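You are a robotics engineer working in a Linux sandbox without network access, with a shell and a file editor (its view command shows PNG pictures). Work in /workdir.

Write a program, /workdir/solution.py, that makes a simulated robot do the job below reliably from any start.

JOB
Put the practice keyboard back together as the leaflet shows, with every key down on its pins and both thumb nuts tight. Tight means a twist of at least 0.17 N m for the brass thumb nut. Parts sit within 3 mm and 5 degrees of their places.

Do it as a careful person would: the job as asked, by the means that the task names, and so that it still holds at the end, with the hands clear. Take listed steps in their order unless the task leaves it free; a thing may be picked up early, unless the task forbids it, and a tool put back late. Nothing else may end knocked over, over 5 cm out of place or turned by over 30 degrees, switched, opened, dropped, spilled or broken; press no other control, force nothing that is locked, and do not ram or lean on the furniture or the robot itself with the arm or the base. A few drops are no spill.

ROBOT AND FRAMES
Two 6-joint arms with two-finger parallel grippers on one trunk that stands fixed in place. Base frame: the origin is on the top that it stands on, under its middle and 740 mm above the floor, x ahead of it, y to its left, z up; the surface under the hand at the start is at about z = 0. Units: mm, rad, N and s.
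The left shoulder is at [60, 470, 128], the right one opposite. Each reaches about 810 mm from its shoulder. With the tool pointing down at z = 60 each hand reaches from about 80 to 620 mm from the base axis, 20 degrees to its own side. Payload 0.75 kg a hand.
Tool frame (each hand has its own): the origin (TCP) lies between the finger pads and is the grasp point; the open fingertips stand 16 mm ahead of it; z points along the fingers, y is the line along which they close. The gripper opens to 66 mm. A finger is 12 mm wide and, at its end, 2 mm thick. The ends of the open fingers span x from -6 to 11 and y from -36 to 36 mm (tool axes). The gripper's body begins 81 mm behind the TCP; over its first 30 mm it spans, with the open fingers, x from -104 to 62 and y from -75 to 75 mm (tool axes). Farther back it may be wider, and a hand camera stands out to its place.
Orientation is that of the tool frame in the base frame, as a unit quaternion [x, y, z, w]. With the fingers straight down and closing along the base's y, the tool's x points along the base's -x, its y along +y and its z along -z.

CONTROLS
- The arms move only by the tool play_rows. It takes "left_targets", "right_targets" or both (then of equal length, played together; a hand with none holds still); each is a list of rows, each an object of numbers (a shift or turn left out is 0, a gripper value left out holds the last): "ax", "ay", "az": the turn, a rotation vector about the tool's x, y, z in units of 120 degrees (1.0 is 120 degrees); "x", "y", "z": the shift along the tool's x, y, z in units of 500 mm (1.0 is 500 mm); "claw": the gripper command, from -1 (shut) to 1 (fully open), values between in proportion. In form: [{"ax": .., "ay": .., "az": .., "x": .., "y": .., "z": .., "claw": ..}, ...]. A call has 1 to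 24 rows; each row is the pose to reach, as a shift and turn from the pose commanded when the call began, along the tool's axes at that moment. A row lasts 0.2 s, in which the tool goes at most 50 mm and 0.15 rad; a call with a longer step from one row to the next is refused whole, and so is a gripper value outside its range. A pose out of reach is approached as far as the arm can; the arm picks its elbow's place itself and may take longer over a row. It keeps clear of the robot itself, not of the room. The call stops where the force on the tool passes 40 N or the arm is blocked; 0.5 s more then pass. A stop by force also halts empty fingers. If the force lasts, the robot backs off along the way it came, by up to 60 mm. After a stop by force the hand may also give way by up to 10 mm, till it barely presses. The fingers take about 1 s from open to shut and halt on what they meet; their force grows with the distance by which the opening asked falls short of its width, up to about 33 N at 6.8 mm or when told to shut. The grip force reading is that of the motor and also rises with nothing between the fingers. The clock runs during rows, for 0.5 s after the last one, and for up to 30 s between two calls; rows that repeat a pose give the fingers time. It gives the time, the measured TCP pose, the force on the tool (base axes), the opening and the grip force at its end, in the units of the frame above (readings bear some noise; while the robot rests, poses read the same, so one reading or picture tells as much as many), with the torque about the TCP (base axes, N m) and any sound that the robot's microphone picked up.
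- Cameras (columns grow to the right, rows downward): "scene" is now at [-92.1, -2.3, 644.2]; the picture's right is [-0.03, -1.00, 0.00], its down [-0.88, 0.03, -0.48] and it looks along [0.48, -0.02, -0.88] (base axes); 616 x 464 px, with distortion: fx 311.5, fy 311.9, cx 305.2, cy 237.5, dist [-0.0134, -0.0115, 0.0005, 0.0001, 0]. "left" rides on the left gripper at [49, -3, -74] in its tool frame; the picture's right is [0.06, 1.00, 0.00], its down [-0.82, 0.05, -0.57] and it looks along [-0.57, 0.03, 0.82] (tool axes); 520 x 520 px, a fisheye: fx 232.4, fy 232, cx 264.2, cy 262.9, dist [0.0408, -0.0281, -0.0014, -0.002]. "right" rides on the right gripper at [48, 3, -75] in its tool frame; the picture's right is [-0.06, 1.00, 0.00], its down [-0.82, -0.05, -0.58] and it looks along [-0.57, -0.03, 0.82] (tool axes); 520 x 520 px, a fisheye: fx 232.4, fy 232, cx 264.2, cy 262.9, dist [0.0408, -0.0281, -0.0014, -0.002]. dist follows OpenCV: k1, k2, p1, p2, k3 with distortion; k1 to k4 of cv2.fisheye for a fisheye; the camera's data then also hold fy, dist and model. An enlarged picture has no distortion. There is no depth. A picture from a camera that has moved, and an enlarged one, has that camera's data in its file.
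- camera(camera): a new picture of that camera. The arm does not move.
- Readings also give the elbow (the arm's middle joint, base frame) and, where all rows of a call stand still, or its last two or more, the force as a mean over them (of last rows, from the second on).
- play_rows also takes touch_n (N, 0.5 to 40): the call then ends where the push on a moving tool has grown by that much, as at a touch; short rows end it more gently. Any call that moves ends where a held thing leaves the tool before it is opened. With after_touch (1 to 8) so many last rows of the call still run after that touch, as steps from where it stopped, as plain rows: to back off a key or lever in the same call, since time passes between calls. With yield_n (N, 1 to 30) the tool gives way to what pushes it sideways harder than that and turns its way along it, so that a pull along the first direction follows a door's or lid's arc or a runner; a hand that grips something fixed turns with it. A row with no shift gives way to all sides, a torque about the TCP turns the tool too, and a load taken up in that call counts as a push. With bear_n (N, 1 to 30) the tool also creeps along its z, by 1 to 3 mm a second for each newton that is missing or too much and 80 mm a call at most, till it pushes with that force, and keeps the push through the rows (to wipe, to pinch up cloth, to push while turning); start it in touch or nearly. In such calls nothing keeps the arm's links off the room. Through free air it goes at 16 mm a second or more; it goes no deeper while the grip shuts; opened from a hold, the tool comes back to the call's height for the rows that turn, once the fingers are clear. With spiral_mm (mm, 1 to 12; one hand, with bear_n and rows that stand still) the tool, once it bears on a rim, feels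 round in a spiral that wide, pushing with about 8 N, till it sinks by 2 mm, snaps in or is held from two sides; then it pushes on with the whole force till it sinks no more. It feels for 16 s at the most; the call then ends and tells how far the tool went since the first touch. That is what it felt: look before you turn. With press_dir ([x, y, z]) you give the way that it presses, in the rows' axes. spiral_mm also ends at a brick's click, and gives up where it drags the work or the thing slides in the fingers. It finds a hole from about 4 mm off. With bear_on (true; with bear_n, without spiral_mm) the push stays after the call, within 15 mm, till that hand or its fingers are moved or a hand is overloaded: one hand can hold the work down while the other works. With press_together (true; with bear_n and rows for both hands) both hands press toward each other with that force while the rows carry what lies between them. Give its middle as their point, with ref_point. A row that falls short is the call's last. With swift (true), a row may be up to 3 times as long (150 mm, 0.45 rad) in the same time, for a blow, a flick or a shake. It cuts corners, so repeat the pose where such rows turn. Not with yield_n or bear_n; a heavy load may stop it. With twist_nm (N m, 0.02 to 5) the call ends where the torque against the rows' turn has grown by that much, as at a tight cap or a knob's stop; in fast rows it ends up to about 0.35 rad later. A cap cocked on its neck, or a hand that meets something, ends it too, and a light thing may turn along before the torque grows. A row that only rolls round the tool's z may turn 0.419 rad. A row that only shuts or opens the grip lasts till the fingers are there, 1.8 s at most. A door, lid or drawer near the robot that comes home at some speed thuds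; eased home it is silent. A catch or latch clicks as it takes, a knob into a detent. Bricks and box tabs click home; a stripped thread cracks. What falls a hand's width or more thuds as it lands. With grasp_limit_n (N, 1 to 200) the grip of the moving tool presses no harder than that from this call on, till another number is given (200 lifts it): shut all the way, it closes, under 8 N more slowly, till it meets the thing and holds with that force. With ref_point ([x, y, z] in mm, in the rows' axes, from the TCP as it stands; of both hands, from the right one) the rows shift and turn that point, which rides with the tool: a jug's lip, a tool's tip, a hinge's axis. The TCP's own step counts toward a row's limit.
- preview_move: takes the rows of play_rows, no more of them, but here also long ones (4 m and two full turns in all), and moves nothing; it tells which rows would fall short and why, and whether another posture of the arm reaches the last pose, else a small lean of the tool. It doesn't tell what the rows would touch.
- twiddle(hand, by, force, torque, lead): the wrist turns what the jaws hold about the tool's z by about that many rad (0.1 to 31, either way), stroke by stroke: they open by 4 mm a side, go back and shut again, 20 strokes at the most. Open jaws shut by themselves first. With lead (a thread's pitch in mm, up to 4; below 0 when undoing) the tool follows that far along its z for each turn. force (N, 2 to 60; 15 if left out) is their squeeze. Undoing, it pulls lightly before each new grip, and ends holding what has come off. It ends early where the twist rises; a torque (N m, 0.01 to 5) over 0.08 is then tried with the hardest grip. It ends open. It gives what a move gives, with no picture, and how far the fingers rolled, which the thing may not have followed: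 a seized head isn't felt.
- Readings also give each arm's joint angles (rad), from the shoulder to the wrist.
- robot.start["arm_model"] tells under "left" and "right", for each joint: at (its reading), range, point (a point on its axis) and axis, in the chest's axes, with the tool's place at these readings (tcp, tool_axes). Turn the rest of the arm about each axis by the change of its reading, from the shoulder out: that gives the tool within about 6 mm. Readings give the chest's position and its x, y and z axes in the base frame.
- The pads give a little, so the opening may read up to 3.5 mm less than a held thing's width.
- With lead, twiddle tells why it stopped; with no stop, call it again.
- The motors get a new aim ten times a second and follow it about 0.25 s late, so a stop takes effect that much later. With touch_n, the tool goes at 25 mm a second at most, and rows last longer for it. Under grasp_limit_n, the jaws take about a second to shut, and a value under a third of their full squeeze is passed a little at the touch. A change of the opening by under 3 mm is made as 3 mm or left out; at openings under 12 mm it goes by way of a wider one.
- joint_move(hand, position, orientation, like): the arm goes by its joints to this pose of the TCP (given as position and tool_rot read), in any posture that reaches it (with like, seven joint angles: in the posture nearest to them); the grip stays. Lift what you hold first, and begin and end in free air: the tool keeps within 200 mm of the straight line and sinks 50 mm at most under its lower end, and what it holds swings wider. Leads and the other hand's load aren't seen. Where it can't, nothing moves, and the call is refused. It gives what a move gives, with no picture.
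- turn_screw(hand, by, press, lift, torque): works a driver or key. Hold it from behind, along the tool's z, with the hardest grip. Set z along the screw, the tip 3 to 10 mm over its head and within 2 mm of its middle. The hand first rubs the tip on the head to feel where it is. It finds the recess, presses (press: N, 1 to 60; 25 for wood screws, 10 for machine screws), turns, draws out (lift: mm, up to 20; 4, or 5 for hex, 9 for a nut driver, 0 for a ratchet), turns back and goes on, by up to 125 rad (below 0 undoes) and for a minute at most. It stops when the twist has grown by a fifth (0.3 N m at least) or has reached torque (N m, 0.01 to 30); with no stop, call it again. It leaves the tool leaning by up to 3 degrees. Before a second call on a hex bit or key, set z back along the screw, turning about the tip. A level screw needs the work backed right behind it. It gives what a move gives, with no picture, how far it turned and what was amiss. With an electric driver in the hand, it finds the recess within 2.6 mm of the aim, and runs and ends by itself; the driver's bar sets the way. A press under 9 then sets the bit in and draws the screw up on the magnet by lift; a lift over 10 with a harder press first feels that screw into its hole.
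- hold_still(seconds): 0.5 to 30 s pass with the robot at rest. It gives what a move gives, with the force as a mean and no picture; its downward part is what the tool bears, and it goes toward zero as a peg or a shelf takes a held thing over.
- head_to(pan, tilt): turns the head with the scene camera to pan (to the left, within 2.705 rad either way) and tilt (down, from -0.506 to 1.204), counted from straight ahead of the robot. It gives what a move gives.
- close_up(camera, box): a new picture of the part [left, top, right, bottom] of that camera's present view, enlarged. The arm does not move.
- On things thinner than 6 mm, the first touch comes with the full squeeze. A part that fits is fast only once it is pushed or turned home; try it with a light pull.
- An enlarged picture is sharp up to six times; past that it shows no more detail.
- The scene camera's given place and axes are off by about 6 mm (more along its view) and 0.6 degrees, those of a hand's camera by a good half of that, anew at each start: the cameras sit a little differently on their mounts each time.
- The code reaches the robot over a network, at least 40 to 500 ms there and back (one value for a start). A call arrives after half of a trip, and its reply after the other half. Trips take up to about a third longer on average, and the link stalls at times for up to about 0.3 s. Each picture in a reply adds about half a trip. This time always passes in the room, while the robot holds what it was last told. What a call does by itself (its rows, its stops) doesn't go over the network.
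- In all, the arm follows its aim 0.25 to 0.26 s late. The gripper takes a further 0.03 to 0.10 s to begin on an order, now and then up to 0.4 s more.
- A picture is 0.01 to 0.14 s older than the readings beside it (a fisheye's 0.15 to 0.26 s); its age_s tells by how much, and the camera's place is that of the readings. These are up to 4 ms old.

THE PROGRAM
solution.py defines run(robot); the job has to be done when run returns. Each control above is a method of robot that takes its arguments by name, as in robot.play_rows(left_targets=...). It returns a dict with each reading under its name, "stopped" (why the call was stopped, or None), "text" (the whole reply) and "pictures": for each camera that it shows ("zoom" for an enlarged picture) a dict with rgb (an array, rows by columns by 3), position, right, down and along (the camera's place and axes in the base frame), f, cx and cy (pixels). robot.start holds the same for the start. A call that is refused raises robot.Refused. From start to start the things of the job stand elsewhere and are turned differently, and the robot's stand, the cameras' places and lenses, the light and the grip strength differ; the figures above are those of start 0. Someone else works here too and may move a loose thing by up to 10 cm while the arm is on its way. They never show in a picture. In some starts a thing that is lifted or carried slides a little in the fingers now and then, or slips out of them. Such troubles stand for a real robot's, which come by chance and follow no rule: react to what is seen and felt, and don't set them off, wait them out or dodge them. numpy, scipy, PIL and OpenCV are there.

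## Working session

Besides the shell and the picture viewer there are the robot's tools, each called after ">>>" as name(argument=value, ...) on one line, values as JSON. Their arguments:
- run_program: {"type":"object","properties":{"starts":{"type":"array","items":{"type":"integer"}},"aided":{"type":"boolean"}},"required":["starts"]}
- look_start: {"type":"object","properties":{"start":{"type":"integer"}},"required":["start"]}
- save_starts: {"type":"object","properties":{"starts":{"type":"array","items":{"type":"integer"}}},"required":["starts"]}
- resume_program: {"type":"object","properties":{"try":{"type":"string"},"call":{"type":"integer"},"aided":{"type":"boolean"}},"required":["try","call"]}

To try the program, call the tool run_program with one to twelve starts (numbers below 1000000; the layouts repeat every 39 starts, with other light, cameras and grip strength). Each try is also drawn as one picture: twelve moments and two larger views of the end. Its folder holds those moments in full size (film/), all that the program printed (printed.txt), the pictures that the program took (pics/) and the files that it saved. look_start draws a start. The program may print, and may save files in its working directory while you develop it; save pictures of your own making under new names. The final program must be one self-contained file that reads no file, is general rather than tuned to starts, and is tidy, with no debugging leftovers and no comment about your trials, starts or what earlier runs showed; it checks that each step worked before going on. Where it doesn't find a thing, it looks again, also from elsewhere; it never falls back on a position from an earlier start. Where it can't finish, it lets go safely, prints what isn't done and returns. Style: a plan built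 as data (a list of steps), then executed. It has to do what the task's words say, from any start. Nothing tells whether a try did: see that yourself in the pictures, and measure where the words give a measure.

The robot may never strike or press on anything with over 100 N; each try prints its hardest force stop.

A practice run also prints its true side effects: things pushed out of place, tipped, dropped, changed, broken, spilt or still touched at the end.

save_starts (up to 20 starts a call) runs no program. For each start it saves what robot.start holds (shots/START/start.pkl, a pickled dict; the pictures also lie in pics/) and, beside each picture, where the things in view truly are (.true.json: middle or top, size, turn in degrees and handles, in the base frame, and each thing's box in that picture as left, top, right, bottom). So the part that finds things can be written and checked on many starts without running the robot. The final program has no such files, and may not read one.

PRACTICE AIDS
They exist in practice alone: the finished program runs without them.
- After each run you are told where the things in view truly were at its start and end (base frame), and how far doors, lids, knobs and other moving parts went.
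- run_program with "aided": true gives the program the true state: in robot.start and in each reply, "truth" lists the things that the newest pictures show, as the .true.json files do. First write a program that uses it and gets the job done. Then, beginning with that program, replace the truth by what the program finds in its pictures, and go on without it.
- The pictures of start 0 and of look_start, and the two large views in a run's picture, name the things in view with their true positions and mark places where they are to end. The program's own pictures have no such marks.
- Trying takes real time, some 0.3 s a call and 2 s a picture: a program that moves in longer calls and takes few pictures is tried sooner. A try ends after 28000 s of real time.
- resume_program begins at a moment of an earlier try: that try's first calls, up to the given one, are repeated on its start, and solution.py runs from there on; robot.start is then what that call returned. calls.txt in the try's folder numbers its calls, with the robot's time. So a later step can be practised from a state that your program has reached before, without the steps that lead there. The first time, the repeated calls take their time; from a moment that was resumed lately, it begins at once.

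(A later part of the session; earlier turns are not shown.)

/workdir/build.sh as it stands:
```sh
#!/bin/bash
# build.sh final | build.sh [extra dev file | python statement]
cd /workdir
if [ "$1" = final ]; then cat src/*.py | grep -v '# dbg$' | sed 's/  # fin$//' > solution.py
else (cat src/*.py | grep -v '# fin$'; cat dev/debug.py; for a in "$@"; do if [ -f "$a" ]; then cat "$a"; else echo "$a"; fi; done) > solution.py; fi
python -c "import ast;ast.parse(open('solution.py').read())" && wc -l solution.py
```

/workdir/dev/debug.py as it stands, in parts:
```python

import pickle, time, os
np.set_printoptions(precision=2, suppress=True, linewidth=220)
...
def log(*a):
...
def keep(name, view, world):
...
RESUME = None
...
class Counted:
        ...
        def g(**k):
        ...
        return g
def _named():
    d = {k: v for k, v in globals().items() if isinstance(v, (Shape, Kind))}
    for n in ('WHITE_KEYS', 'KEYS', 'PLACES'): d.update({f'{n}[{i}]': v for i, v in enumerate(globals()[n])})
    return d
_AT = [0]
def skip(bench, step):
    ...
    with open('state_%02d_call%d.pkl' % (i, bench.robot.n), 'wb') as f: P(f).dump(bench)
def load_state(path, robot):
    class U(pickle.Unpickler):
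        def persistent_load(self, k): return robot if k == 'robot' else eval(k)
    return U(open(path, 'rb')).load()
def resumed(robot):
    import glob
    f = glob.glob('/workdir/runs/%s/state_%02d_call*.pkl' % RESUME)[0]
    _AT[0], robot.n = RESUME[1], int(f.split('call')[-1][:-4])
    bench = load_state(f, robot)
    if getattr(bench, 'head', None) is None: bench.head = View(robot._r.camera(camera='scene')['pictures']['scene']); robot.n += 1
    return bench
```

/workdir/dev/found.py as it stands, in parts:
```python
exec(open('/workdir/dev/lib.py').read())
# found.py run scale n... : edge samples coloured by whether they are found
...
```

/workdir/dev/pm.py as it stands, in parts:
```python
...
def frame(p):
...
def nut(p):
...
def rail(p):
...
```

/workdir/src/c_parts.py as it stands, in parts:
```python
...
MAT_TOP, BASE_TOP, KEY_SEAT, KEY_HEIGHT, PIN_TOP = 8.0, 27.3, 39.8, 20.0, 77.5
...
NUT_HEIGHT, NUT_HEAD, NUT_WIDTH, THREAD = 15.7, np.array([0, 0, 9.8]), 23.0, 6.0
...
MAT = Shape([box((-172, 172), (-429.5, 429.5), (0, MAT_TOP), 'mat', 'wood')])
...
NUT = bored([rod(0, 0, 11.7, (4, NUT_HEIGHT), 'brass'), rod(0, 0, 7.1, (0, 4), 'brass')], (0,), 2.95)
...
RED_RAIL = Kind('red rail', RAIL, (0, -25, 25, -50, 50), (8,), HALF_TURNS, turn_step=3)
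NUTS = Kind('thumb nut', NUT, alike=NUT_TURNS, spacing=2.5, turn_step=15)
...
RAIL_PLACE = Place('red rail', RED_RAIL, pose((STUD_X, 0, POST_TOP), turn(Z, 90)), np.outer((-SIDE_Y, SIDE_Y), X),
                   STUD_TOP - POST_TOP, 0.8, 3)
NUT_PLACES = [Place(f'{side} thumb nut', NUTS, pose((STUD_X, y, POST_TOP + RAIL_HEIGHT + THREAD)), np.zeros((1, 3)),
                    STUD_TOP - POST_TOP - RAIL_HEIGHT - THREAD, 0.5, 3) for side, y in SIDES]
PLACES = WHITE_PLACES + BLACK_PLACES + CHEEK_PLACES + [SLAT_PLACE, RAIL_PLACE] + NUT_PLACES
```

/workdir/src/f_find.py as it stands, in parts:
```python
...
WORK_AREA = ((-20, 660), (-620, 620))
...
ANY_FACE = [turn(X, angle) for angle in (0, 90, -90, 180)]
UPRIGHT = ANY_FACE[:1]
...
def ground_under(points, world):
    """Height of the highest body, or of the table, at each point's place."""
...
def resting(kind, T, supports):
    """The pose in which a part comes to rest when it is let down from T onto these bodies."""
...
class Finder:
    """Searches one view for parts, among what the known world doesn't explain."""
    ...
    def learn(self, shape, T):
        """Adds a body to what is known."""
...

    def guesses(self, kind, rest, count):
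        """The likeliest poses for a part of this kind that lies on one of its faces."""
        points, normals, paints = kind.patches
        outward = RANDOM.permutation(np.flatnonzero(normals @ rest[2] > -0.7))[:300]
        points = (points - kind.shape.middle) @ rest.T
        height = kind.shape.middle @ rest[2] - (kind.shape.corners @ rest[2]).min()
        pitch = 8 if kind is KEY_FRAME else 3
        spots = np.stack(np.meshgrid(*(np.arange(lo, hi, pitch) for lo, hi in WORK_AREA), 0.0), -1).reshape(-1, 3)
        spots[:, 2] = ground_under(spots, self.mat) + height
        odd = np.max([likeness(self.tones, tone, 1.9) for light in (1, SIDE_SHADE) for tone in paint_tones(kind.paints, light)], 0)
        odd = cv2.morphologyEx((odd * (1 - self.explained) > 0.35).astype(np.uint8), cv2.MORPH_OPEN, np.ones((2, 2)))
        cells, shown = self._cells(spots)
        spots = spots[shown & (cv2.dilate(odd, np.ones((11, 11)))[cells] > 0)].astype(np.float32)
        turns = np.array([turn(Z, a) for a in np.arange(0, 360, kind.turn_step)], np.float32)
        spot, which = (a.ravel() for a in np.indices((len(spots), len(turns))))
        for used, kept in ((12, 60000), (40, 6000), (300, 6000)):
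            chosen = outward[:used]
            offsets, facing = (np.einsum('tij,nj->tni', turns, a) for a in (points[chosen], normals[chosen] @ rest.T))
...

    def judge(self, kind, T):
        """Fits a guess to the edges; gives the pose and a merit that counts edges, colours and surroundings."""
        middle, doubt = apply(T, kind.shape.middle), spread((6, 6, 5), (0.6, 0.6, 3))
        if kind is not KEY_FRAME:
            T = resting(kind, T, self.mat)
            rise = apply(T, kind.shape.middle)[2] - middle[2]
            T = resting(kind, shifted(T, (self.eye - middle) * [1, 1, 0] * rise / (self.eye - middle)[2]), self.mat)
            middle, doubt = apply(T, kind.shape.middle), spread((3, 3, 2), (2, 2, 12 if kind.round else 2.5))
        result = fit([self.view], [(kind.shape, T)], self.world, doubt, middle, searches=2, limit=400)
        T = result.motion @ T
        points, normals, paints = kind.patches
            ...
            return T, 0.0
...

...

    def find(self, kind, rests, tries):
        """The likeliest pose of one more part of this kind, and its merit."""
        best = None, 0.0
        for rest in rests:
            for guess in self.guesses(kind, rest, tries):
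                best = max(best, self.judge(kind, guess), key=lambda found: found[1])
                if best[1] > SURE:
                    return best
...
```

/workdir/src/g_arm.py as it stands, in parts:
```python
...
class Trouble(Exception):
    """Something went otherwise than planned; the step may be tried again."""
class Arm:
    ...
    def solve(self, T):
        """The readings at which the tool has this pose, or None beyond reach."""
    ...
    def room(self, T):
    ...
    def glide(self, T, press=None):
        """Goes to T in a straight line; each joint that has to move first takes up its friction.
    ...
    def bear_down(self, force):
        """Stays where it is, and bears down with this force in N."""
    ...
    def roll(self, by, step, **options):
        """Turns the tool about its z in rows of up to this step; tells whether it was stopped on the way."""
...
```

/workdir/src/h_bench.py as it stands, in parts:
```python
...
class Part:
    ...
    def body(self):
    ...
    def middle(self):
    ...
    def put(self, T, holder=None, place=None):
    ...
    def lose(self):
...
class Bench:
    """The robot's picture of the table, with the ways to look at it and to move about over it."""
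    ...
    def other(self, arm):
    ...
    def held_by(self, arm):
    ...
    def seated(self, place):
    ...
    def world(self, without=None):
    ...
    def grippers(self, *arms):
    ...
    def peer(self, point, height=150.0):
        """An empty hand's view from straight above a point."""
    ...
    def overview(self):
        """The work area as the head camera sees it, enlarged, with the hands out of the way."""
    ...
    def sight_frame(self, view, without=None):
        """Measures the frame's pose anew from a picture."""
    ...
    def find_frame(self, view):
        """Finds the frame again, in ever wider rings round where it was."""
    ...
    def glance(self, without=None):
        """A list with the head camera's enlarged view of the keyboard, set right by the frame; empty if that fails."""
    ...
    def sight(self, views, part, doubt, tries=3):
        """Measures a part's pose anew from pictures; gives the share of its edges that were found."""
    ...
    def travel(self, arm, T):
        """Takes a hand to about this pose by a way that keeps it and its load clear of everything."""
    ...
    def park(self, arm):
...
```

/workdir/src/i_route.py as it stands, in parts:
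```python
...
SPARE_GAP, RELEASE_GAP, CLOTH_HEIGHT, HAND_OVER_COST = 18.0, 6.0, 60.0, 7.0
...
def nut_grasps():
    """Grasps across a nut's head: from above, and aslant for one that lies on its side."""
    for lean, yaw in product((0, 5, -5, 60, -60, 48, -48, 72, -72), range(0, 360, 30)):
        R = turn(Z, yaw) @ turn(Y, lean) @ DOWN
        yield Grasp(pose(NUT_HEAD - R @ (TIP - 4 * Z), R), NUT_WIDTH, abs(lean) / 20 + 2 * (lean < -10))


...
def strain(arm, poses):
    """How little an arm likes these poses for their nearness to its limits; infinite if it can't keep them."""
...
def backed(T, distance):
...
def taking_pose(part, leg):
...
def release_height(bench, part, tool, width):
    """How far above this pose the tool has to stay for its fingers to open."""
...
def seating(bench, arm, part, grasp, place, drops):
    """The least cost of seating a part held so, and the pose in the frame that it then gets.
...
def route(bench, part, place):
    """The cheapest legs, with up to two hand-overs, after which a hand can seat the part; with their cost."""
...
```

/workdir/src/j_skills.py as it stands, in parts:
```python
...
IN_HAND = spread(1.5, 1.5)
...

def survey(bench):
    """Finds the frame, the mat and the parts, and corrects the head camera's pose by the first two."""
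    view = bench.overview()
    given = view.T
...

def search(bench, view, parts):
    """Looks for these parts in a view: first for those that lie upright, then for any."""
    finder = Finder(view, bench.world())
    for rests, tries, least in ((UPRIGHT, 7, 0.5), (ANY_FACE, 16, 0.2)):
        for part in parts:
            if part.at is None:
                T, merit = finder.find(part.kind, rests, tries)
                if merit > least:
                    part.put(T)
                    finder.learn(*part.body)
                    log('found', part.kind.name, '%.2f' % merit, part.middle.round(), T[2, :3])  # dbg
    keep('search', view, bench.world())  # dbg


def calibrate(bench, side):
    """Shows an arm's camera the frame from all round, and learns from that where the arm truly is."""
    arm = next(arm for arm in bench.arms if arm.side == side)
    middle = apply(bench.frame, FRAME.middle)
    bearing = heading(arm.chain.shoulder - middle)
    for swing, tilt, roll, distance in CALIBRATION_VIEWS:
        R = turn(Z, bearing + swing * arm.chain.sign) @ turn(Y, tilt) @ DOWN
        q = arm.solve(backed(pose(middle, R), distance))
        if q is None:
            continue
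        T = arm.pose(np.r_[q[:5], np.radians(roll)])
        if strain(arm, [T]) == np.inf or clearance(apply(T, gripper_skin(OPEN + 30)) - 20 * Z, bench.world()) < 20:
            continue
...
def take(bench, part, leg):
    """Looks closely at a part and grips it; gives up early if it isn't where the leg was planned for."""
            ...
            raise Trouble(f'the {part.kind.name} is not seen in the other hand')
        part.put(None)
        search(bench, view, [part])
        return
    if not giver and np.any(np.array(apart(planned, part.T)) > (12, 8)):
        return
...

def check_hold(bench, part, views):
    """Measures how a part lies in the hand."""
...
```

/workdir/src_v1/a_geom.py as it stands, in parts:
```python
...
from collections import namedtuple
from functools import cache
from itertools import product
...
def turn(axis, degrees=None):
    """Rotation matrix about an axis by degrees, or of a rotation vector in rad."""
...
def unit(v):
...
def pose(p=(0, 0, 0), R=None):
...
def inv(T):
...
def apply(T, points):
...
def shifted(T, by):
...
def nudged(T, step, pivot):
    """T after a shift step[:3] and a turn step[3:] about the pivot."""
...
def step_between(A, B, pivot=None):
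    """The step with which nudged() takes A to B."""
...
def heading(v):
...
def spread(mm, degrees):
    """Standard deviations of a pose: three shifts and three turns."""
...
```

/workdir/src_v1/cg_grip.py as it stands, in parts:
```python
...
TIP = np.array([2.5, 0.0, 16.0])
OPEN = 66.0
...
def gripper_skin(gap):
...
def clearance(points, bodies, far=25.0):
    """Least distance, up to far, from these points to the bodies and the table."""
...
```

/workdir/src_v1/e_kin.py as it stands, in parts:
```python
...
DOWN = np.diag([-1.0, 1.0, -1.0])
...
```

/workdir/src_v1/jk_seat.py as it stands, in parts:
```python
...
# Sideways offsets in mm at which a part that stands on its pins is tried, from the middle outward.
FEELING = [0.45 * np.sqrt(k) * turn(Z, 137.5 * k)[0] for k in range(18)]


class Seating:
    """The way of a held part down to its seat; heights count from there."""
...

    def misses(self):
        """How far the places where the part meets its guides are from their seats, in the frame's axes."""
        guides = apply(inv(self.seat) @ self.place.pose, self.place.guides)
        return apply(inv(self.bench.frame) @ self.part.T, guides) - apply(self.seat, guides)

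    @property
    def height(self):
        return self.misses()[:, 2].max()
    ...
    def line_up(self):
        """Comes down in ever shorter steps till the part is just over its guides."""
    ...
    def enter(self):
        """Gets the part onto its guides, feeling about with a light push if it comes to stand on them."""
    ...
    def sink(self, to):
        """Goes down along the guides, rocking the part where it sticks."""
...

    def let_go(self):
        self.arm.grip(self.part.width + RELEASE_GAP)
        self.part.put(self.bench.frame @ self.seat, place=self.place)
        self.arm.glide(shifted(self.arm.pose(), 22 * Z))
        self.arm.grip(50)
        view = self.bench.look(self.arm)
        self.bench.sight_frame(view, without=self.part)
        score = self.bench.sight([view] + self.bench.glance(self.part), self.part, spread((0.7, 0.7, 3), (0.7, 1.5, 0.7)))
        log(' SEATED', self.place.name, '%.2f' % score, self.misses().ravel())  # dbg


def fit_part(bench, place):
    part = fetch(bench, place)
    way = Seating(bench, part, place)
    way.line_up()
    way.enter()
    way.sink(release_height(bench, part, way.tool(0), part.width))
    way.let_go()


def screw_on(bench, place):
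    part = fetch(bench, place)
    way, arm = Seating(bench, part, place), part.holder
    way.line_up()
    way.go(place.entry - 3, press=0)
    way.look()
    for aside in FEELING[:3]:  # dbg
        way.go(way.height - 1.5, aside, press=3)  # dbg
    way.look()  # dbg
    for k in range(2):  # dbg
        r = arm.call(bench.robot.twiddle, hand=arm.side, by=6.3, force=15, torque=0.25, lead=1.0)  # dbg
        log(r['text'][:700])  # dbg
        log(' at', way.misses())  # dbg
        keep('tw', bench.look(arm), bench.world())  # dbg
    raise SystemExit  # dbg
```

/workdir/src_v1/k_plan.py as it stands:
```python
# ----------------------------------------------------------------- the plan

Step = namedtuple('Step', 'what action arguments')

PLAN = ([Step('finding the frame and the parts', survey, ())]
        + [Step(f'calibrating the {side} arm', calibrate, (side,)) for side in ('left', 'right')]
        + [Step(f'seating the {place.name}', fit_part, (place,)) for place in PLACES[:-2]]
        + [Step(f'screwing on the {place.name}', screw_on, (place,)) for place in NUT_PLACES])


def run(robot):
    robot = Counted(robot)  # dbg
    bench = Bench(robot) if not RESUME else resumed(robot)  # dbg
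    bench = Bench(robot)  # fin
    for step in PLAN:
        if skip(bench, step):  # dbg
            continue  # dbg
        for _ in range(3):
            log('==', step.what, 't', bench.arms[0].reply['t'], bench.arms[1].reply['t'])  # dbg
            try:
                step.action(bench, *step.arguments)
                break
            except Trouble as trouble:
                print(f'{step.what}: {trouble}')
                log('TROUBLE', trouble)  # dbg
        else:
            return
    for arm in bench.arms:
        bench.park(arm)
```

```bash
cd /workdir && python - <<'E'
def sub(f, old, new, count=1):
    s=open(f).read()
    assert old in s, (f, old[:60])
    open(f,'w').write(s.replace(old,new,count))
sub('src/i_route.py',"product((0, 5, -5, 60, -60, 48, -48, 72, -72), range(0, 360, 30))","product((0, 6, -6, 12, -12, 48, -48, 60, -60, 72, -72), range(0, 360, 30))")
sub('src/i_route.py',"abs(lean) / 20 + 2 * (lean < -10))","abs(lean) / 20 + 2 * (lean < -20))")
f='src/f_find.py'
sub(f,"    def guesses(self, kind, rest, count):\n        \"\"\"The likeliest poses for a part of this kind that lies on one of its faces.\"\"\"",
      "    def guesses(self, kind, rest, supports, count):\n        \"\"\"The likeliest poses for a part of this kind that lies with one of its faces on the supports.\"\"\"")
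sub(f,"""        spots = np.stack(np.meshgrid(*(np.arange(lo, hi, pitch) for lo, hi in WORK_AREA), 0.0), -1).reshape(-1, 3)
        spots[:, 2] = ground_under(spots, self.mat) + height
""","""        grid = np.stack(np.meshgrid(*(np.arange(lo, hi, pitch) for lo, hi in WORK_AREA), 0.0), -1)
        spots = grid.reshape(-1, 3)
        spots[:, 2] = cv2.dilate(ground_under(spots, supports).reshape(grid.shape[:2]), np.ones((5, 5))).ravel() + height
""")
sub(f,"    def judge(self, kind, T):","    def judge(self, kind, T, supports):")
sub(f,"            T = resting(kind, T, self.mat)\n","            T = resting(kind, T, supports)\n")
sub(f,"(self.eye - middle)[2]), self.mat)","(self.eye - middle)[2]), supports)")
sub(f,'''    def find(self, kind, rests, tries):
        """The likeliest pose of one more part of this kind, and its merit."""
        best = None, 0.0
        for rest in rests:
            for guess in self.guesses(kind, rest, tries):
                best = max(best, self.judge(kind, guess), key=lambda found: found[1])
''','''    def find(self, kind, rests, tries, on_top=False):
        """The likeliest pose of one more part of this kind, and its merit; it lies on the mat or on top of anything."""
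        best, supports = (None, 0.0), [body for body in self.world if body[0].owner is not None] if on_top else self.mat
        for rest in rests:
            for guess in self.guesses(kind, rest, supports, tries):
                best = max(best, self.judge(kind, guess, supports), key=lambda found: found[1])
''')

f='src/j_skills.py'
s=open(f).read()
a=s.index("def search("); b=s.index("def calibrate(")
s=s[:a]+'''def search(bench, view, parts):
    """Looks for these parts in a view: for those that lie upright, then any way up, then on top of other things."""
    finder = Finder(view, bench.world())
    for rests, tries, on_top, least in ((UPRIGHT, 7, False, 0.5), (ANY_FACE, 16, False, 0.2), (ANY_FACE, 16, True, 0.2)):
        for part in parts:
            if part.at is None and (part.losses or not on_top):
                T, merit = finder.find(part.kind, rests, tries, on_top)
                if merit > least:
                    part.put(T)
                    finder.learn(*part.body)
                    log('found', part.kind.name, '%.2f' % merit, part.middle.round(), T[2, :3])  # dbg
    keep('search', view, bench.world())  # dbg


def look_for(bench, kind=None):
    """Searches for missing parts with the head camera and with the hands'; with these first if a part is lost again."""
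    missing = bench.missing(kind)
    spots = [part.last_seen for part in missing if part.losses] + LOOKOUTS
    looks = [partial(bench.peer, spot) for spot in spots]
    looks.insert(len(looks) if any(part.losses > 1 for part in missing) else 0, bench.overview)
    for look in looks:
        if bench.missing(kind):
            search(bench, look(), missing)


'''+s[b:]
s=s.replace('''

def survey(bench):''','''LOOKOUTS = [np.array([x, y, 0.0]) for x in (400, 170) for y in (280, -280, 0)]


def survey(bench):''',1)
s=s.replace('''        part.put(None)
        search(bench, view, [part])
        return
''','''        part.lose()
        search(bench, view, [part])
        return
''')
a=s.index("def check_hold("); 
s=s[:a]+'''def slipped(bench, part):
    """Whether a held part has left the fingers; it is then looked for in the place that it was over, or anywhere."""
    if part.holder.gap > part.width - 4.5:
        return False
    for place in PLACES:
        seat = bench.frame @ place.pose
        over = np.linalg.norm((apply(seat, place.kind.shape.middle) - part.middle)[:2]) < 6
        if over and place.kind is part.kind and not bench.seated(place):
            part.put(seat, place=place)
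            return True
    part.lose()
    return True


def seen_in_hand(bench, part, views):
    """Measures how a part lies in the hand, where it may have slid or swung; tells whether it was made out."""
    before, pinch = part.at, TIP - 5 * Z
    if bench.sight(views, part, IN_HAND) > 0.4:
        return True
    for swing, slide in product((0, 12, -12, 25, -25, 45, -45), (0, 9, -9)):
        part.at = nudged(before, np.r_[slide * X, np.radians(swing) * Y], pinch)
        if bench.sight(views, part, spread((4, 1.5, 4), (2, 6, 2)), 2) > 0.38:
            return True
    part.at = before
    return False


def check_hold(bench, part, views):
    if slipped(bench, part):
        raise Trouble(f'the {part.kind.name} slipped out of the hand')
    if not seen_in_hand(bench, part, views):
        raise Trouble(f'the {part.kind.name} is not made out in the hand')


def set_down(bench, part):
    """Lays a held part on the freest spot of the mat, and lets go of it."""
    arm, kind, bodies = part.holder, part.kind, bench.world(part)
    faces = [face @ alike[:3, :3] for face, alike in product(ANY_FACE, kind.alike)]
    rest = min(faces, key=lambda R: R[2] @ part.at[2, :3])
    skin = np.vstack([gripper_skin(part.width + SPARE_GAP), apply(part.at, kind.skin)])
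    others, options = [body for body in bodies if body[0] is not MAT], []
    for x, y, yaw in product(range(-190, 60, 30), range(150, 390, 20), range(0, 360, 45)):
        R = turn(Z, yaw) @ rest
        spot = apply(bench.frame, (x, y * arm.chain.sign, MAT_TOP - (kind.skin @ R[2]).min()))
        tool = pose(spot - R @ kind.shape.middle * [1, 1, 0], R) @ inv(part.at)
        if (cost := strain(arm, [tool, shifted(tool, 60 * Z)])) < np.inf:
            options.append((cost - clearance(apply(tool, skin) + 25 * Z, [(shape, shifted(T, 25 * Z)) for shape, T in others]), tool))
    if not options:
        raise Trouble(f"the {kind.name} can't be set down")
    tool = min(options, key=first)[1]
    bench.travel(arm, shifted(tool, 60 * Z))
    for height in (45, 32, 22, 14, 7, 1):
        arm.glide(shifted(tool, height * Z), press=0)
        if arm.pose()[2, 3] > tool[2, 3] + height + 8:
            break
    arm.grip(part.width + SPARE_GAP)
    part.put(tool @ part.at)
    arm.glide(shifted(arm.pose(), 45 * Z))


def fetch(bench, place):
    """Gets a part for this place into a hand that can seat it."""
    for _ in range(10):
        held = [part for part in bench.parts if part.holder]
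        if not held:
            look_for(bench, place.kind)
        loose = [part for part in bench.parts if part.kind is place.kind and part.at is not None and not part.place]
        cost, legs, part = min(((*route(bench, part, place), part) for part in held or loose), key=first, default=(np.inf, [], None))
        log('route', place.name, '%.1f' % cost, [(leg.arm.side, apply(leg.grasp.tool, TIP).round(), leg.grasp.tool[:3, 2].round(1), leg.tilt) for leg in legs])  # dbg
        if held and cost == np.inf:
            set_down(bench, part)
        elif cost == np.inf:
            for part in loose:
                part.lose()
            raise Trouble(f'no {place.kind.name} was found that can be brought to its place')
        elif not held:
            bench.park(bench.other(legs[0].arm))
            take(bench, part, legs[0])
        elif len(legs) > 1:
            bench.travel(part.holder, legs[1].meeting @ inv(part.at))
            take(bench, part, legs[1])
        else:
            return part
    raise Trouble(f'the {place.kind.name} was not got hold of')


def withdraw(bench):
    """Draws the hands back from whatever they are close to: upward with a part, else with the fingers a little open."""
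    for arm in bench.arms:
        part = bench.held_by(arm)
        if part:
            arm.grip(0)
        holds = part and not slipped(bench, part)
        start, others = arm.pose(), bench.world(part) + bench.grippers(bench.other(arm))
        if clearance(apply(start, bench.skin(arm)), others) < 20:
            if not holds and arm.reply[arm.side + '_grasp_force'] > 3:
                arm.grip(arm.gap + RELEASE_GAP + 2)
            ways = [shifted(start, distance * (Z if holds else -start[:3, 2])) for distance in (45, 30, 15)]
            arm.glide(next((T for T in ways if arm.room(T) > 0.03), start))


def recover(bench, afresh):
    """Frees the hands after trouble and looks at everything again; afresh sets down what is held."""
    withdraw(bench)
    if bench.frame is None:
        return
    view = bench.overview()
    bench.find_frame(view)
    for part in bench.parts:
        if part.at is not None and not part.place and not part.holder:
            if bench.sight([view], part, spread((2, 2, 1), (1, 1, 1.5))) < 0.3:
                part.lose()
    search(bench, view, bench.missing())
    for part in bench.parts:
        if part.holder and (afresh or not seen_in_hand(bench, part, [bench.look(part.holder)])):
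            set_down(bench, part)


'''
open(f,'w').write(s)
sub('src/a_geom.py',"from functools import cache","from functools import cache, partial")

f='src/jk_seat.py'
s=open(f).read()
a=s.index("    def misses(self):"); b=s.index("    @property\n    def height")
s=s[:a]+'''    def misses(self):
        return misses(inv(self.bench.frame) @ self.part.T, self.seat, self.place)

'''+s[b:]
s=s.replace('''class Seating:''','''def misses(T, seat, place):
    """How far the points where a part at T meets its guides are from where they are on this seat."""
    guides = apply(inv(seat) @ place.pose, place.guides)
    return apply(T, guides) - apply(seat, guides)


class Seating:''')
a=s.index("    def let_go(self):")
s=s[:a]+'''    def let_go(self):
        self.arm.grip(self.part.width + RELEASE_GAP)
        self.part.put(self.bench.frame @ self.place.pose, place=self.place)
        self.arm.glide(shifted(self.arm.pose(), 22 * Z))
        self.arm.grip(50)


def inspect(bench, part, view):
    """How far in mm a part that was let go is seen from its place; infinite if it isn't made out there."""
    place = part.place
    bench.sight_frame(view, without=part)
    views = [view] + bench.glance(part)
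    for doubt in (spread((0.7, 0.7, 3), (0.7, 1.5, 0.7)), spread((3, 3, 12), (4, 6, 2))):
        part.at = place.pose
        score = bench.sight(views, part, doubt)
        log(' SEATED', place.name, '%.2f' % score, misses(part.at, place.pose, place).ravel())  # dbg
        if score > 0.38:
            off = misses(part.at, place.pose, place)
            return max(off[:, 2].max(), np.linalg.norm(off[:, :2], axis=1).max())
    return np.inf


def fit_part(bench, place):
    """Seats a part and sees that it sits; one that doesn't is taken up again where the fingers can get at it."""
    part, off = bench.seated(place), np.inf
    if part is None:
        part = fetch(bench, place)
        way = Seating(bench, part, place)
        way.line_up()
        way.enter()
        way.sink(release_height(bench, part, way.tool(0), part.width))
        way.let_go()
        off = inspect(bench, part, bench.look(way.arm))
    if off > SEATED:
        off = inspect(bench, part, bench.peer(part.middle))
    if off == np.inf:
        part.lose()
        raise Trouble(f'the {part.kind.name} is not seen in its place')
    if off > SEATED:
        part.put(part.T)
        if route(bench, part, place)[0] < np.inf:
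            raise Trouble(f'the {part.kind.name} is {off:.0f} mm off its place')
        part.put(part.T, place=place)
        print(f'the {place.name} seems to sit {off:.0f} mm off, and is out of reach there')
    else:
        part.at = place.pose


'''
s=s.replace("for k in range(18)]\n","for k in range(18)]\nSEATED = 3.0\n")
open(f,'w').write(s)

open('src/jl_nut.py','w').write('''# --------------------------------------------------------------- tightening

STROKE, LEAD, TIGHT = 2.7, 1.0, 0.28


class Screwing:
    """Runs a nut down its stud, stroke by stroke; its height counts from the rail."""

    def __init__(self, bench, place):
        self.bench, self.place, self.nut = bench, place, bench.seated(place)
        self.arm = bench.arms[int(place.pose[1, 3] < 0)]
        self.idle_twists = [0.05]

    @property
    def height(self):
        return self.nut.at[2, 3] - self.place.pose[2, 3] + THREAD

    def tool(self, above=0.0):
        """The tool's pose over the nut at the start of a stroke, as upright as the arm's reach allows."""
        head = apply(self.nut.T, NUT_HEAD) + above * Z
        bearing = heading(self.arm.chain.shoulder - head)
        for tilt in np.arange(0, 20, 0.5):
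            q = self.arm.solve(backed(pose(head, turn(Z, bearing) @ turn(Y, tilt) @ DOWN), TIP[2] - 2))
            if q is not None and q[2] - self.arm.chain.crook > 0.3:
                return self.arm.pose(np.r_[q[:5], self.arm.chain.sign * STROKE])
        raise Trouble(f'the {self.place.name} is out of reach')

    def look(self):
        view = self.bench.look(self.arm)
        self.bench.sight_frame(view, without=self.nut)
        if self.bench.sight([view] + self.bench.glance(self.nut), self.nut, spread((0.7, 0.7, 1.5), 0.5)) < 0.3:
            raise Trouble(f'the {self.place.name} is not made out on its stud')
        self.nut.at = shifted(self.place.pose, (self.height - THREAD) * Z)
        log(' NUT %.2f' % self.height, step_between(self.tool(), self.arm.pose()) * [1, 1, 1, 57.3, 57.3, 57.3], self.bench.frame[:3, 3])  # dbg

    def come_down(self):
        self.bench.park(self.bench.other(self.arm))
        self.bench.travel(self.arm, self.tool(45))
        self.arm.grip(NUT_WIDTH + 14)
        self.arm.glide(self.tool(30))
        self.look()
        self.arm.glide(self.tool(18))
        self.arm.glide(self.tool(9))

    def grip(self):
        """Takes the nut lightly, with the fingers at its head and the hand on its axis."""
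        for _ in range(3):
            off = apply(inv(self.arm.pose()), self.tool()[:3, 3])
            if np.all(np.abs(off) < (1.2, 2.0, 2.5)):
                break
            if off[2] < 4:
                self.arm.glide(self.tool(5))
            self.arm.glide(self.tool())
        self.arm.grip(NUT_WIDTH - 3.5)
        self.arm.bear_down(3 if self.height > THREAD - 1.2 else 0)

    def release(self):
        self.arm.bear_down(0)
        self.arm.grip(NUT_WIDTH + 11)

    def pull_up(self):
        """Turns on in small steps with the hardest grip, as long as the nut resists; tells whether it got tight."""
        self.arm.grip(0)
        twists, friction = [], np.median(self.idle_twists)
        while self.arm.rolled < STROKE + 0.25 and len(twists) < 30:
            self.arm.roll(0.02, 0.03)
            twists.append(self.arm.twist - friction)
            log('  pull %.3f %.2f' % (self.arm.rolled, twists[-1]), self.arm.gap)  # dbg
            if len(twists) >= 3 and np.mean(twists[-3:]) > TIGHT:
                return True
            if len(twists) >= 8 and np.mean(twists[-4:]) < 0.06:
                return False
        return len(twists) >= 6 and np.mean(twists[-6:]) > 0.21

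    def run_down(self):
        """Strokes, slowly when the nut may come to sit, till it is tight."""
        least = self.height
        for _ in range(16):
            self.grip()
            stopped = self.arm.roll(STROKE - self.arm.rolled, 0.4 if least > 2.2 else 0.12, twist_nm=0.12)
            log('  stroke', stopped, '%.2f' % self.arm.rolled, self.arm.twist, self.arm.gap, self.arm.reply[self.arm.side + '_grasp_force'], self.arm.reply[self.arm.side + '_ft_force'])  # dbg
            tight = (stopped or self.arm.twist > 0.17) and self.pull_up()
            run = LEAD * (self.arm.rolled + STROKE) / (2 * np.pi)
            if tight and self.height - run > 2.5:
                self.arm.roll(-STROKE - self.arm.rolled, 0.2)
                tight, run = False, 0.0
            self.release()
            self.nut.at = shifted(self.nut.at, -min(run, self.height) * Z)
            if tight:
                return
            self.arm.roll(-STROKE - self.arm.rolled, 0.4)
            self.idle_twists.append(-self.arm.twist)
            self.look()
            least = min(least - run, self.height)
        raise Trouble(f"the {self.place.name} doesn't get tight")


def tighten(bench, place):
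    work = Screwing(bench, place)
    work.come_down()
    work.run_down()
    work.arm.grip(OPEN)
    work.arm.glide(shifted(backed(work.arm.pose(), 25), 8 * unit(work.arm.chain.shoulder - work.nut.middle)))
    work.look()
    if work.height > 2:
        raise Trouble(f'the {place.name} is not down on the rail')


''')

open('src/k_plan.py','w').write('''# ----------------------------------------------------------------- the plan

Step = namedtuple('Step', 'what action arguments')

PLAN = [Step('finding the frame and the parts', survey, ()),
        *(Step(f'calibrating the {side} arm', calibrate, (side,)) for side in ('left', 'right')),
        Step('looking for parts that were not seen', look_for, ()),
        *(Step(f'seating the {place.name}', fit_part, (place,)) for place in PLACES),
        *(Step(f'tightening the {place.name}', tighten, (place,)) for place in NUT_PLACES)]
ATTEMPTS = 6


def worked(what, action, *arguments):
    """Runs an action, and tells whether it went well; if not, it prints why."""
    try:
        action(*arguments)
    except Exception as trouble:
        print(f'{what}: {trouble}')
        log('TROUBLE', what, repr(trouble), '' if isinstance(trouble, Trouble) else traceback.format_exc())  # dbg
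        return False
    return True


def carry_out(bench, step):
    for attempt in range(ATTEMPTS):
        log('==', step.what, 't', max(arm.reply['t'] for arm in bench.arms), 'call', bench.robot.n)  # dbg
        if worked(step.what, step.action, bench, *step.arguments):
            return True
        worked('looking again', recover, bench, attempt % 2 == 1)
    return False


def clear_hands(bench):
    for part in bench.parts:
        if part.holder:
            set_down(bench, part)
    for arm in bench.arms:
        bench.park(arm)


def run(robot):
    robot = Counted(robot)  # dbg
    bench = Bench(robot) if not RESUME else resumed(robot)  # dbg
    bench = Bench(robot)  # fin
    for index, step in enumerate(PLAN):
        if skip(bench, step):  # dbg
            continue  # dbg
        if not carry_out(bench, step):
            print('Not done:', '; '.join(left.what for left in PLAN[index:]))
            break
    else:
        print('The keyboard is together and both thumb nuts are tight.')
    any(worked('clearing the hands', clear_hands, bench) for _ in range(3))
''')
sub('dev/debug.py',"import pickle, time, os","import pickle, time, os, traceback")
sub('dev/debug.py',"    if getattr(bench, 'head', None) is None","    for p in bench.parts: p.__dict__.setdefault('losses', 0); p.__dict__.setdefault('last_seen', None)\n    if getattr(bench, 'head', None) is None")
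E
./build.sh; ls runs/015_start2/pics runs/020_start35/*.pkl | head -70 | tr '\n' ' '; cat dev/t1.py | head -40; ls -la runs/015_start2; du -sh runs; df -h /workdir
```

```text
2119 solution.py
runs/020_start35/k001_search.pkl runs/020_start35/k002_calib.pkl runs/020_start35/k003_calib.pkl runs/020_start35/k004_calib.pkl runs/020_start35/k005_calib.pkl runs/020_start35/k006_calib.pkl runs/020_start35/k007_calib.pkl runs/020_start35/k008_calib.pkl runs/020_start35/k009_calib.pkl runs/020_start35/k010_calib.pkl runs/020_start35/k011_calib.pkl runs/020_start35/k012_calib.pkl runs/020_start35/k013_calib.pkl runs/020_start35/k014_calib.pkl runs/020_start35/k015_calib.pkl runs/020_start35/k016_calib.pkl runs/020_start35/k017_calib.pkl runs/020_start35/k018_calib.pkl runs/020_start35/k019_calib.pkl runs/020_start35/k020_sight.pkl runs/020_start35/k021_sight.pkl runs/020_start35/k022_sight.pkl runs/020_start35/k023_sight.pkl runs/020_start35/k024_sight.pkl runs/020_start35/k025_sight.pkl runs/020_start35/k026_sight.pkl runs/020_start35/k027_sight.pkl runs/020_start35/k028_sight.pkl runs/020_start35/k029_sight.pkl runs/020_start35/k030_sight.pkl runs/020_start35/k031_sight.pkl runs/020_start35/k032_sight.pkl runs/020_start35/k033_sight.pkl runs/020_start35/k034_sight.pkl runs/020_start35/k035_sight.pkl runs/020_start35/k036_sight.pkl runs/020_start35/k037_sight.pkl runs/020_start35/k038_sight.pkl runs/020_start35/k039_sight.pkl runs/020_start35/k040_sight.pkl runs/020_start35/k041_sight.pkl runs/020_start35/k042_sight.pkl runs/020_start35/k043_sight.pkl runs/020_start35/k044_sight.pkl runs/020_start35/k045_sight.pkl runs/020_start35/k046_sight.pkl runs/020_start35/k047_search.pkl runs/020_start35/k048_sight.pkl runs/020_start35/k049_sight.pkl runs/020_start35/k050_sight.pkl runs/020_start35/k051_sight.pkl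 runs/020_start35/k052_sight.pkl runs/020_start35/k053_sight.pkl runs/020_start35/k054_sight.pkl runs/020_start35/k055_sight.pkl runs/020_start35/k056_sight.pkl runs/020_start35/k057_sight.pkl runs/020_start35/k058_sight.pkl runs/020_start35/k059_sight.pkl runs/020_start35/k060_sight.pkl runs/020_start35/k061_sight.pkl runs/020_start35/k062_sight.pkl runs/020_start35/k063_sight.pkl runs/020_start35/k064_sight.pkl runs/020_start35/k065_sight.pkl runs/020_start35/k066_sight.pkl runs/020_start35/k067_sight.pkl runs/020_start35/k068_sight.pkl runs/020_start35/k069_sight.pkl runs/020_start35/k070_sight.pkl exec(open('/workdir/dev/pm.py').read())
import time
t=time.time();W=[(Shape(s),T) for s,T in layout(P0)];print(time.time()-t)
vs=[loadv(f'/workdir/runs/005_start1/pics/{n:03d}_zoom') for n in range(3,16)]
t=time.time()
r=fit(vs,W,list(range(2,17)),spread(8,.7),vs[0].T[:3,3],cameras=True,searches=2);print(time.time()-t,r.score,r.count,step_between(vs[0].given,vs[0].T))
sheet([draw(v,W,range(17)) for v in vs[:6]],3,'/tmp/m.png')
total 9304
drwxr-xr-x  4 agent agent    4096 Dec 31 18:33 .
drwxr-xr-x 37 agent agent    4096 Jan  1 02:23 ..
-rw-r--r--  1 agent agent     215 Jan  1  1970 calls.txt
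drwxr-xr-x  2 agent agent    4096 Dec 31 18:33 film
-rw-r--r--  1 agent agent  996801 Jan  1  1970 film.png
-rw-r--r--  1 agent agent       0 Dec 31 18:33 log.txt
drwxr-xr-x  2 agent agent    4096 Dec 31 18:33 pics
-rw-r--r--  1 agent agent       0 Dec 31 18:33 printed.txt
-rw-r--r--  1 agent agent 8470120 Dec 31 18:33 rec.pkl
-rw-r--r--  1 agent agent   34488 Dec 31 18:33 solution.py
786M	runs
Filesystem      Size  Used Avail Use% Mounted on
/dev/vda        252G  2.4G   79G   3% /
```

```bash
cd /workdir && cat > dev/off.py <<'E'
exec(open('/workdir/dev/lib.py').read())
import types,traceback
_src=open('/workdir/dev/debug.py').read()
exec(_src[_src.index('def _named'):_src.index('_AT = [0]')]); exec(_src[_src.index('def load_state'):_src.index('def resumed')])
def state(run,n):
    b=load_state(glob.glob('/workdir/runs/%s/state_%02d_call*.pkl'%(run,n))[0],types.SimpleNamespace(n=0))
    for p in b.parts: p.__dict__.setdefault('losses',0); p.__dict__.setdefault('last_seen',None)
    return b
E
python - <<'E'
exec(open('/workdir/dev/off.py').read())
b=state('020_start35',19)
for p in b.parts:
    if p.kind is NUTS: print(p.middle,p.T[:3,2])
rail=[p for p in b.parts if p.kind is RED_RAIL][0];rail.put(b.frame@RAIL_PLACE.pose,place=RAIL_PLACE)
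nuts=[p for p in b.parts if p.kind is NUTS]
n=min(nuts,key=lambda p:abs(p.T[2,2]));m=n.middle;f0=b.frame.copy()
for y0 in (-70,-20,30,80):
  b.frame=pose((402.7,y0,0))
  for yaw in range(0,360,45):
    R=turn(Z,yaw)@turn(X,90);n.put(pose(np.r_[m[0],m[1]+y0+20,19.5]-R@NUT.middle,R))
    out=[]
    for pl in NUT_PLACES:
        t=time.time();c,legs=route(b,n,pl)
        if legs:
            T=taking_pose(n,legs[0]);g=legs[0].grasp;seat=seating(b,legs[0].arm,n,g,pl,{})[1];S=b.frame@seat@g.tool
            out+=['%.1f %s pick z %s x %.1f seat z %s  %.1fs'%(c,legs[0].arm.side,T[:3,2].round(1),T[2,0],S[:3,2].round(1),time.time()-t)]
        else: out+=['none']
    print(y0,yaw,*out,sep=' | ')
E
```

```text
[ 307.33 -429.18   18.4 ] [ 0.57 -0.82  0.  ]
[328.22 403.39  15.96] [ 0. -0.  1.]
-70 | 0 | 6.2 right pick z [-0.   0.3 -1. ] x 0.3 seat z [ 1.  -0.  -0.3]  0.2s | 3.0 right pick z [-0.   0.5 -0.9] x -0.5 seat z [ 0.4  0.8 -0.5]  0.1s
-70 | 45 | 6.2 right pick z [-0.2  0.2 -1. ] x 0.3 seat z [ 1.  -0.  -0.3]  0.2s | 3.0 right pick z [-0.4  0.4 -0.9] x -0.5 seat z [ 0.4  0.8 -0.5]  0.1s
-70 | 90 | 6.2 right pick z [-0.3 -0.  -1. ] x 0.3 seat z [ 1.  -0.  -0.3]  0.1s | 5.6 right pick z [-0.3 -0.  -1. ] x 0.3 seat z [ 0.5  0.8 -0.3]  0.1s
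-70 | 135 | 6.2 right pick z [-0.2 -0.2 -1. ] x 0.3 seat z [ 1.  -0.  -0.3]  0.2s | 3.0 right pick z [-0.4 -0.4 -0.9] x -0.5 seat z [ 0.4  0.8 -0.5]  0.1s
-70 | 180 | 6.2 right pick z [ 0.  -0.3 -1. ] x 0.3 seat z [ 1.  -0.  -0.3]  0.2s | 3.0 right pick z [-0.  -0.5 -0.9] x -0.5 seat z [ 0.4  0.8 -0.5]  0.1s
-70 | 225 | 6.2 right pick z [ 0.2 -0.2 -1. ] x 0.3 seat z [ 1.  -0.  -0.3]  0.2s | 3.0 right pick z [ 0.4 -0.4 -0.9] x -0.5 seat z [ 0.4  0.8 -0.5]  0.1s
-70 | 270 | 8.3 right pick z [ 0.3  0.1 -0.9] x 0.3 seat z [ 1.  -0.  -0.3]  0.2s | 3.6 right pick z [ 0.3  0.  -1. ] x -0.3 seat z [ 0.8  0.5 -0.3]  0.1s
-70 | 315 | 6.2 right pick z [ 0.2  0.2 -1. ] x 0.3 seat z [ 1.  -0.  -0.3]  0.2s | 3.0 right pick z [ 0.4  0.4 -0.9] x -0.5 seat z [ 0.4  0.8 -0.5]  0.1s
-20 | 0 | 7.0 right pick z [-0.   0.3 -1. ] x 0.3 seat z [ 1.  -0.  -0.3]  0.2s | 3.0 right pick z [-0.   0.5 -0.9] x -0.5 seat z [ 0.4  0.8 -0.5]  0.1s
-20 | 45 | 7.0 right pick z [-0.2  0.2 -1. ] x 0.3 seat z [ 1.  -0.  -0.3]  0.1s | 3.0 right pick z [-0.4  0.4 -0.9] x -0.5 seat z [ 0.4  0.8 -0.5]  0.1s
-20 | 90 | 7.0 right pick z [-0.3 -0.  -1. ] x 0.3 seat z [ 1.  -0.  -0.3]  0.1s | 5.6 right pick z [-0.3 -0.  -1. ] x 0.3 seat z [ 0.5  0.8 -0.3]  0.1s
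-20 | 135 | 7.0 right pick z [-0.2 -0.2 -1. ] x 0.3 seat z [ 1.  -0.  -0.3]  0.1s | 3.2 right pick z [-0.4 -0.4 -0.9] x -0.5 seat z [ 0.4  0.8 -0.5]  0.1s
-20 | 180 | 7.0 right pick z [ 0.  -0.3 -1. ] x 0.3 seat z [ 1.  -0.  -0.3]  0.2s | 3.0 right pick z [-0.  -0.5 -0.9] x -0.5 seat z [ 0.4  0.8 -0.5]  0.1s
-20 | 225 | 7.0 right pick z [ 0.2 -0.2 -1. ] x 0.3 seat z [ 1.  -0.  -0.3]  0.2s | 3.0 right pick z [ 0.4 -0.4 -0.9] x -0.5 seat z [ 0.4  0.8 -0.5]  0.1s
-20 | 270 | 7.1 right pick z [ 0.3  0.  -1. ] x 0.3 seat z [ 1.  -0.  -0.3]  0.2s | 3.6 right pick z [ 0.3  0.  -1. ] x -0.3 seat z [ 0.8  0.5 -0.3]  0.1s
-20 | 315 | 7.0 right pick z [ 0.2  0.2 -1. ] x 0.3 seat z [ 1.  -0.  -0.3]  0.2s | 3.0 right pick z [ 0.4  0.4 -0.9] x -0.5 seat z [ 0.4  0.8 -0.5]  0.1s
30 | 0 | 7.4 right pick z [-0.   0.5 -0.9] x 0.5 seat z [ 0.8  0.4 -0.5]  0.1s | 3.0 right pick z [-0.   0.5 -0.9] x -0.5 seat z [ 0.   0.9 -0.5]  0.1s
30 | 45 | 7.4 right pick z [-0.4  0.4 -0.9] x 0.5 seat z [ 0.8  0.4 -0.5]  0.1s | 3.0 right pick z [-0.4  0.4 -0.9] x -0.5 seat z [ 0.   0.9 -0.5]  0.1s
30 | 90 | 7.4 right pick z [-0.5 -0.  -0.9] x 0.5 seat z [ 0.8  0.4 -0.5]  0.1s | 4.0 right pick z [-0.5 -0.  -0.9] x -0.5 seat z [ 0.   0.9 -0.5]  0.1s
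30 | 135 | 7.4 right pick z [-0.4 -0.4 -0.9] x 0.5 seat z [ 0.8  0.4 -0.5]  0.1s | 3.9 right pick z [-0.4 -0.4 -0.9] x -0.5 seat z [ 0.   0.9 -0.5]  0.1s
30 | 180 | 7.4 right pick z [ 0.  -0.5 -0.9] x 0.5 seat z [ 0.8  0.4 -0.5]  0.1s | 3.0 right pick z [-0.  -0.5 -0.9] x -0.5 seat z [ 0.   0.9 -0.5]  0.1s
30 | 225 | 7.4 right pick z [ 0.4 -0.4 -0.9] x 0.5 seat z [ 0.8  0.4 -0.5]  0.1s | 3.0 right pick z [ 0.4 -0.4 -0.9] x -0.5 seat z [ 0.   0.9 -0.5]  0.1s
30 | 270 | 7.7 right pick z [ 0.5  0.  -0.9] x 0.5 seat z [ 0.8  0.4 -0.5]  0.1s | 3.3 right pick z [ 0.5 -0.  -0.9] x -0.5 seat z [ 0.   0.9 -0.5]  0.1s
30 | 315 | 7.4 right pick z [ 0.4  0.4 -0.9] x 0.5 seat z [ 0.8  0.4 -0.5]  0.1s | 3.0 right pick z [ 0.4  0.4 -0.9] x -0.5 seat z [ 0.   0.9 -0.5]  0.1s
80 | 0 | 7.8 right pick z [-0.   0.5 -0.9] x 0.5 seat z [ 0.4  0.7 -0.5]  0.1s | 3.0 right pick z [-0.   0.5 -0.9] x -0.5 seat z [ 0.8  0.4 -0.5]  0.1s
80 | 45 | 7.8 right pick z [-0.4  0.4 -0.9] x 0.5 seat z [ 0.4  0.7 -0.5]  0.1s | 3.0 right pick z [-0.4  0.4 -0.9] x -0.5 seat z [ 0.8  0.4 -0.5]  0.1s
80 | 90 | 7.8 right pick z [-0.5 -0.  -0.9] x 0.5 seat z [ 0.4  0.7 -0.5]  0.1s | 3.2 right pick z [-0.5 -0.  -0.9] x -0.5 seat z [ 0.8  0.4 -0.5]  0.1s
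80 | 135 | 7.8 right pick z [-0.4 -0.4 -0.9] x 0.5 seat z [ 0.4  0.7 -0.5]  0.1s | 5.6 right pick z [-0.2 -0.2 -1. ] x 0.3 seat z [ 0.8  0.5 -0.3]  0.1s
80 | 180 | 7.8 right pick z [ 0.  -0.5 -0.9] x 0.5 seat z [ 0.4  0.7 -0.5]  0.1s | 3.0 right pick z [-0.  -0.5 -0.9] x -0.5 seat z [ 0.8  0.4 -0.5]  0.1s
80 | 225 | 7.8 right pick z [ 0.4 -0.4 -0.9] x 0.5 seat z [ 0.4  0.7 -0.5]  0.1s | 3.0 right pick z [ 0.4 -0.4 -0.9] x -0.5 seat z [ 0.8  0.4 -0.5]  0.1s
80 | 270 | 7.8 right pick z [ 0.5  0.  -0.9] x 0.5 seat z [ 0.4  0.7 -0.5]  0.1s | 3.0 right pick z [ 0.5 -0.  -0.9] x -0.5 seat z [ 0.8  0.4 -0.5]  0.1s
80 | 315 | 8.8 right pick z [ 0.4  0.4 -0.9] x 0.5 seat z [ 0.4  0.7 -0.5]  0.1s | 3.6 right pick z [ 0.2  0.2 -1. ] x -0.3 seat z [ 0.8  0.5 -0.3]  0.1s
```

```bash
cd /workdir && ./build.sh "ONLY=[0,1,2,3,20,21,22,23,24]"
```

```text
2120 solution.py
```

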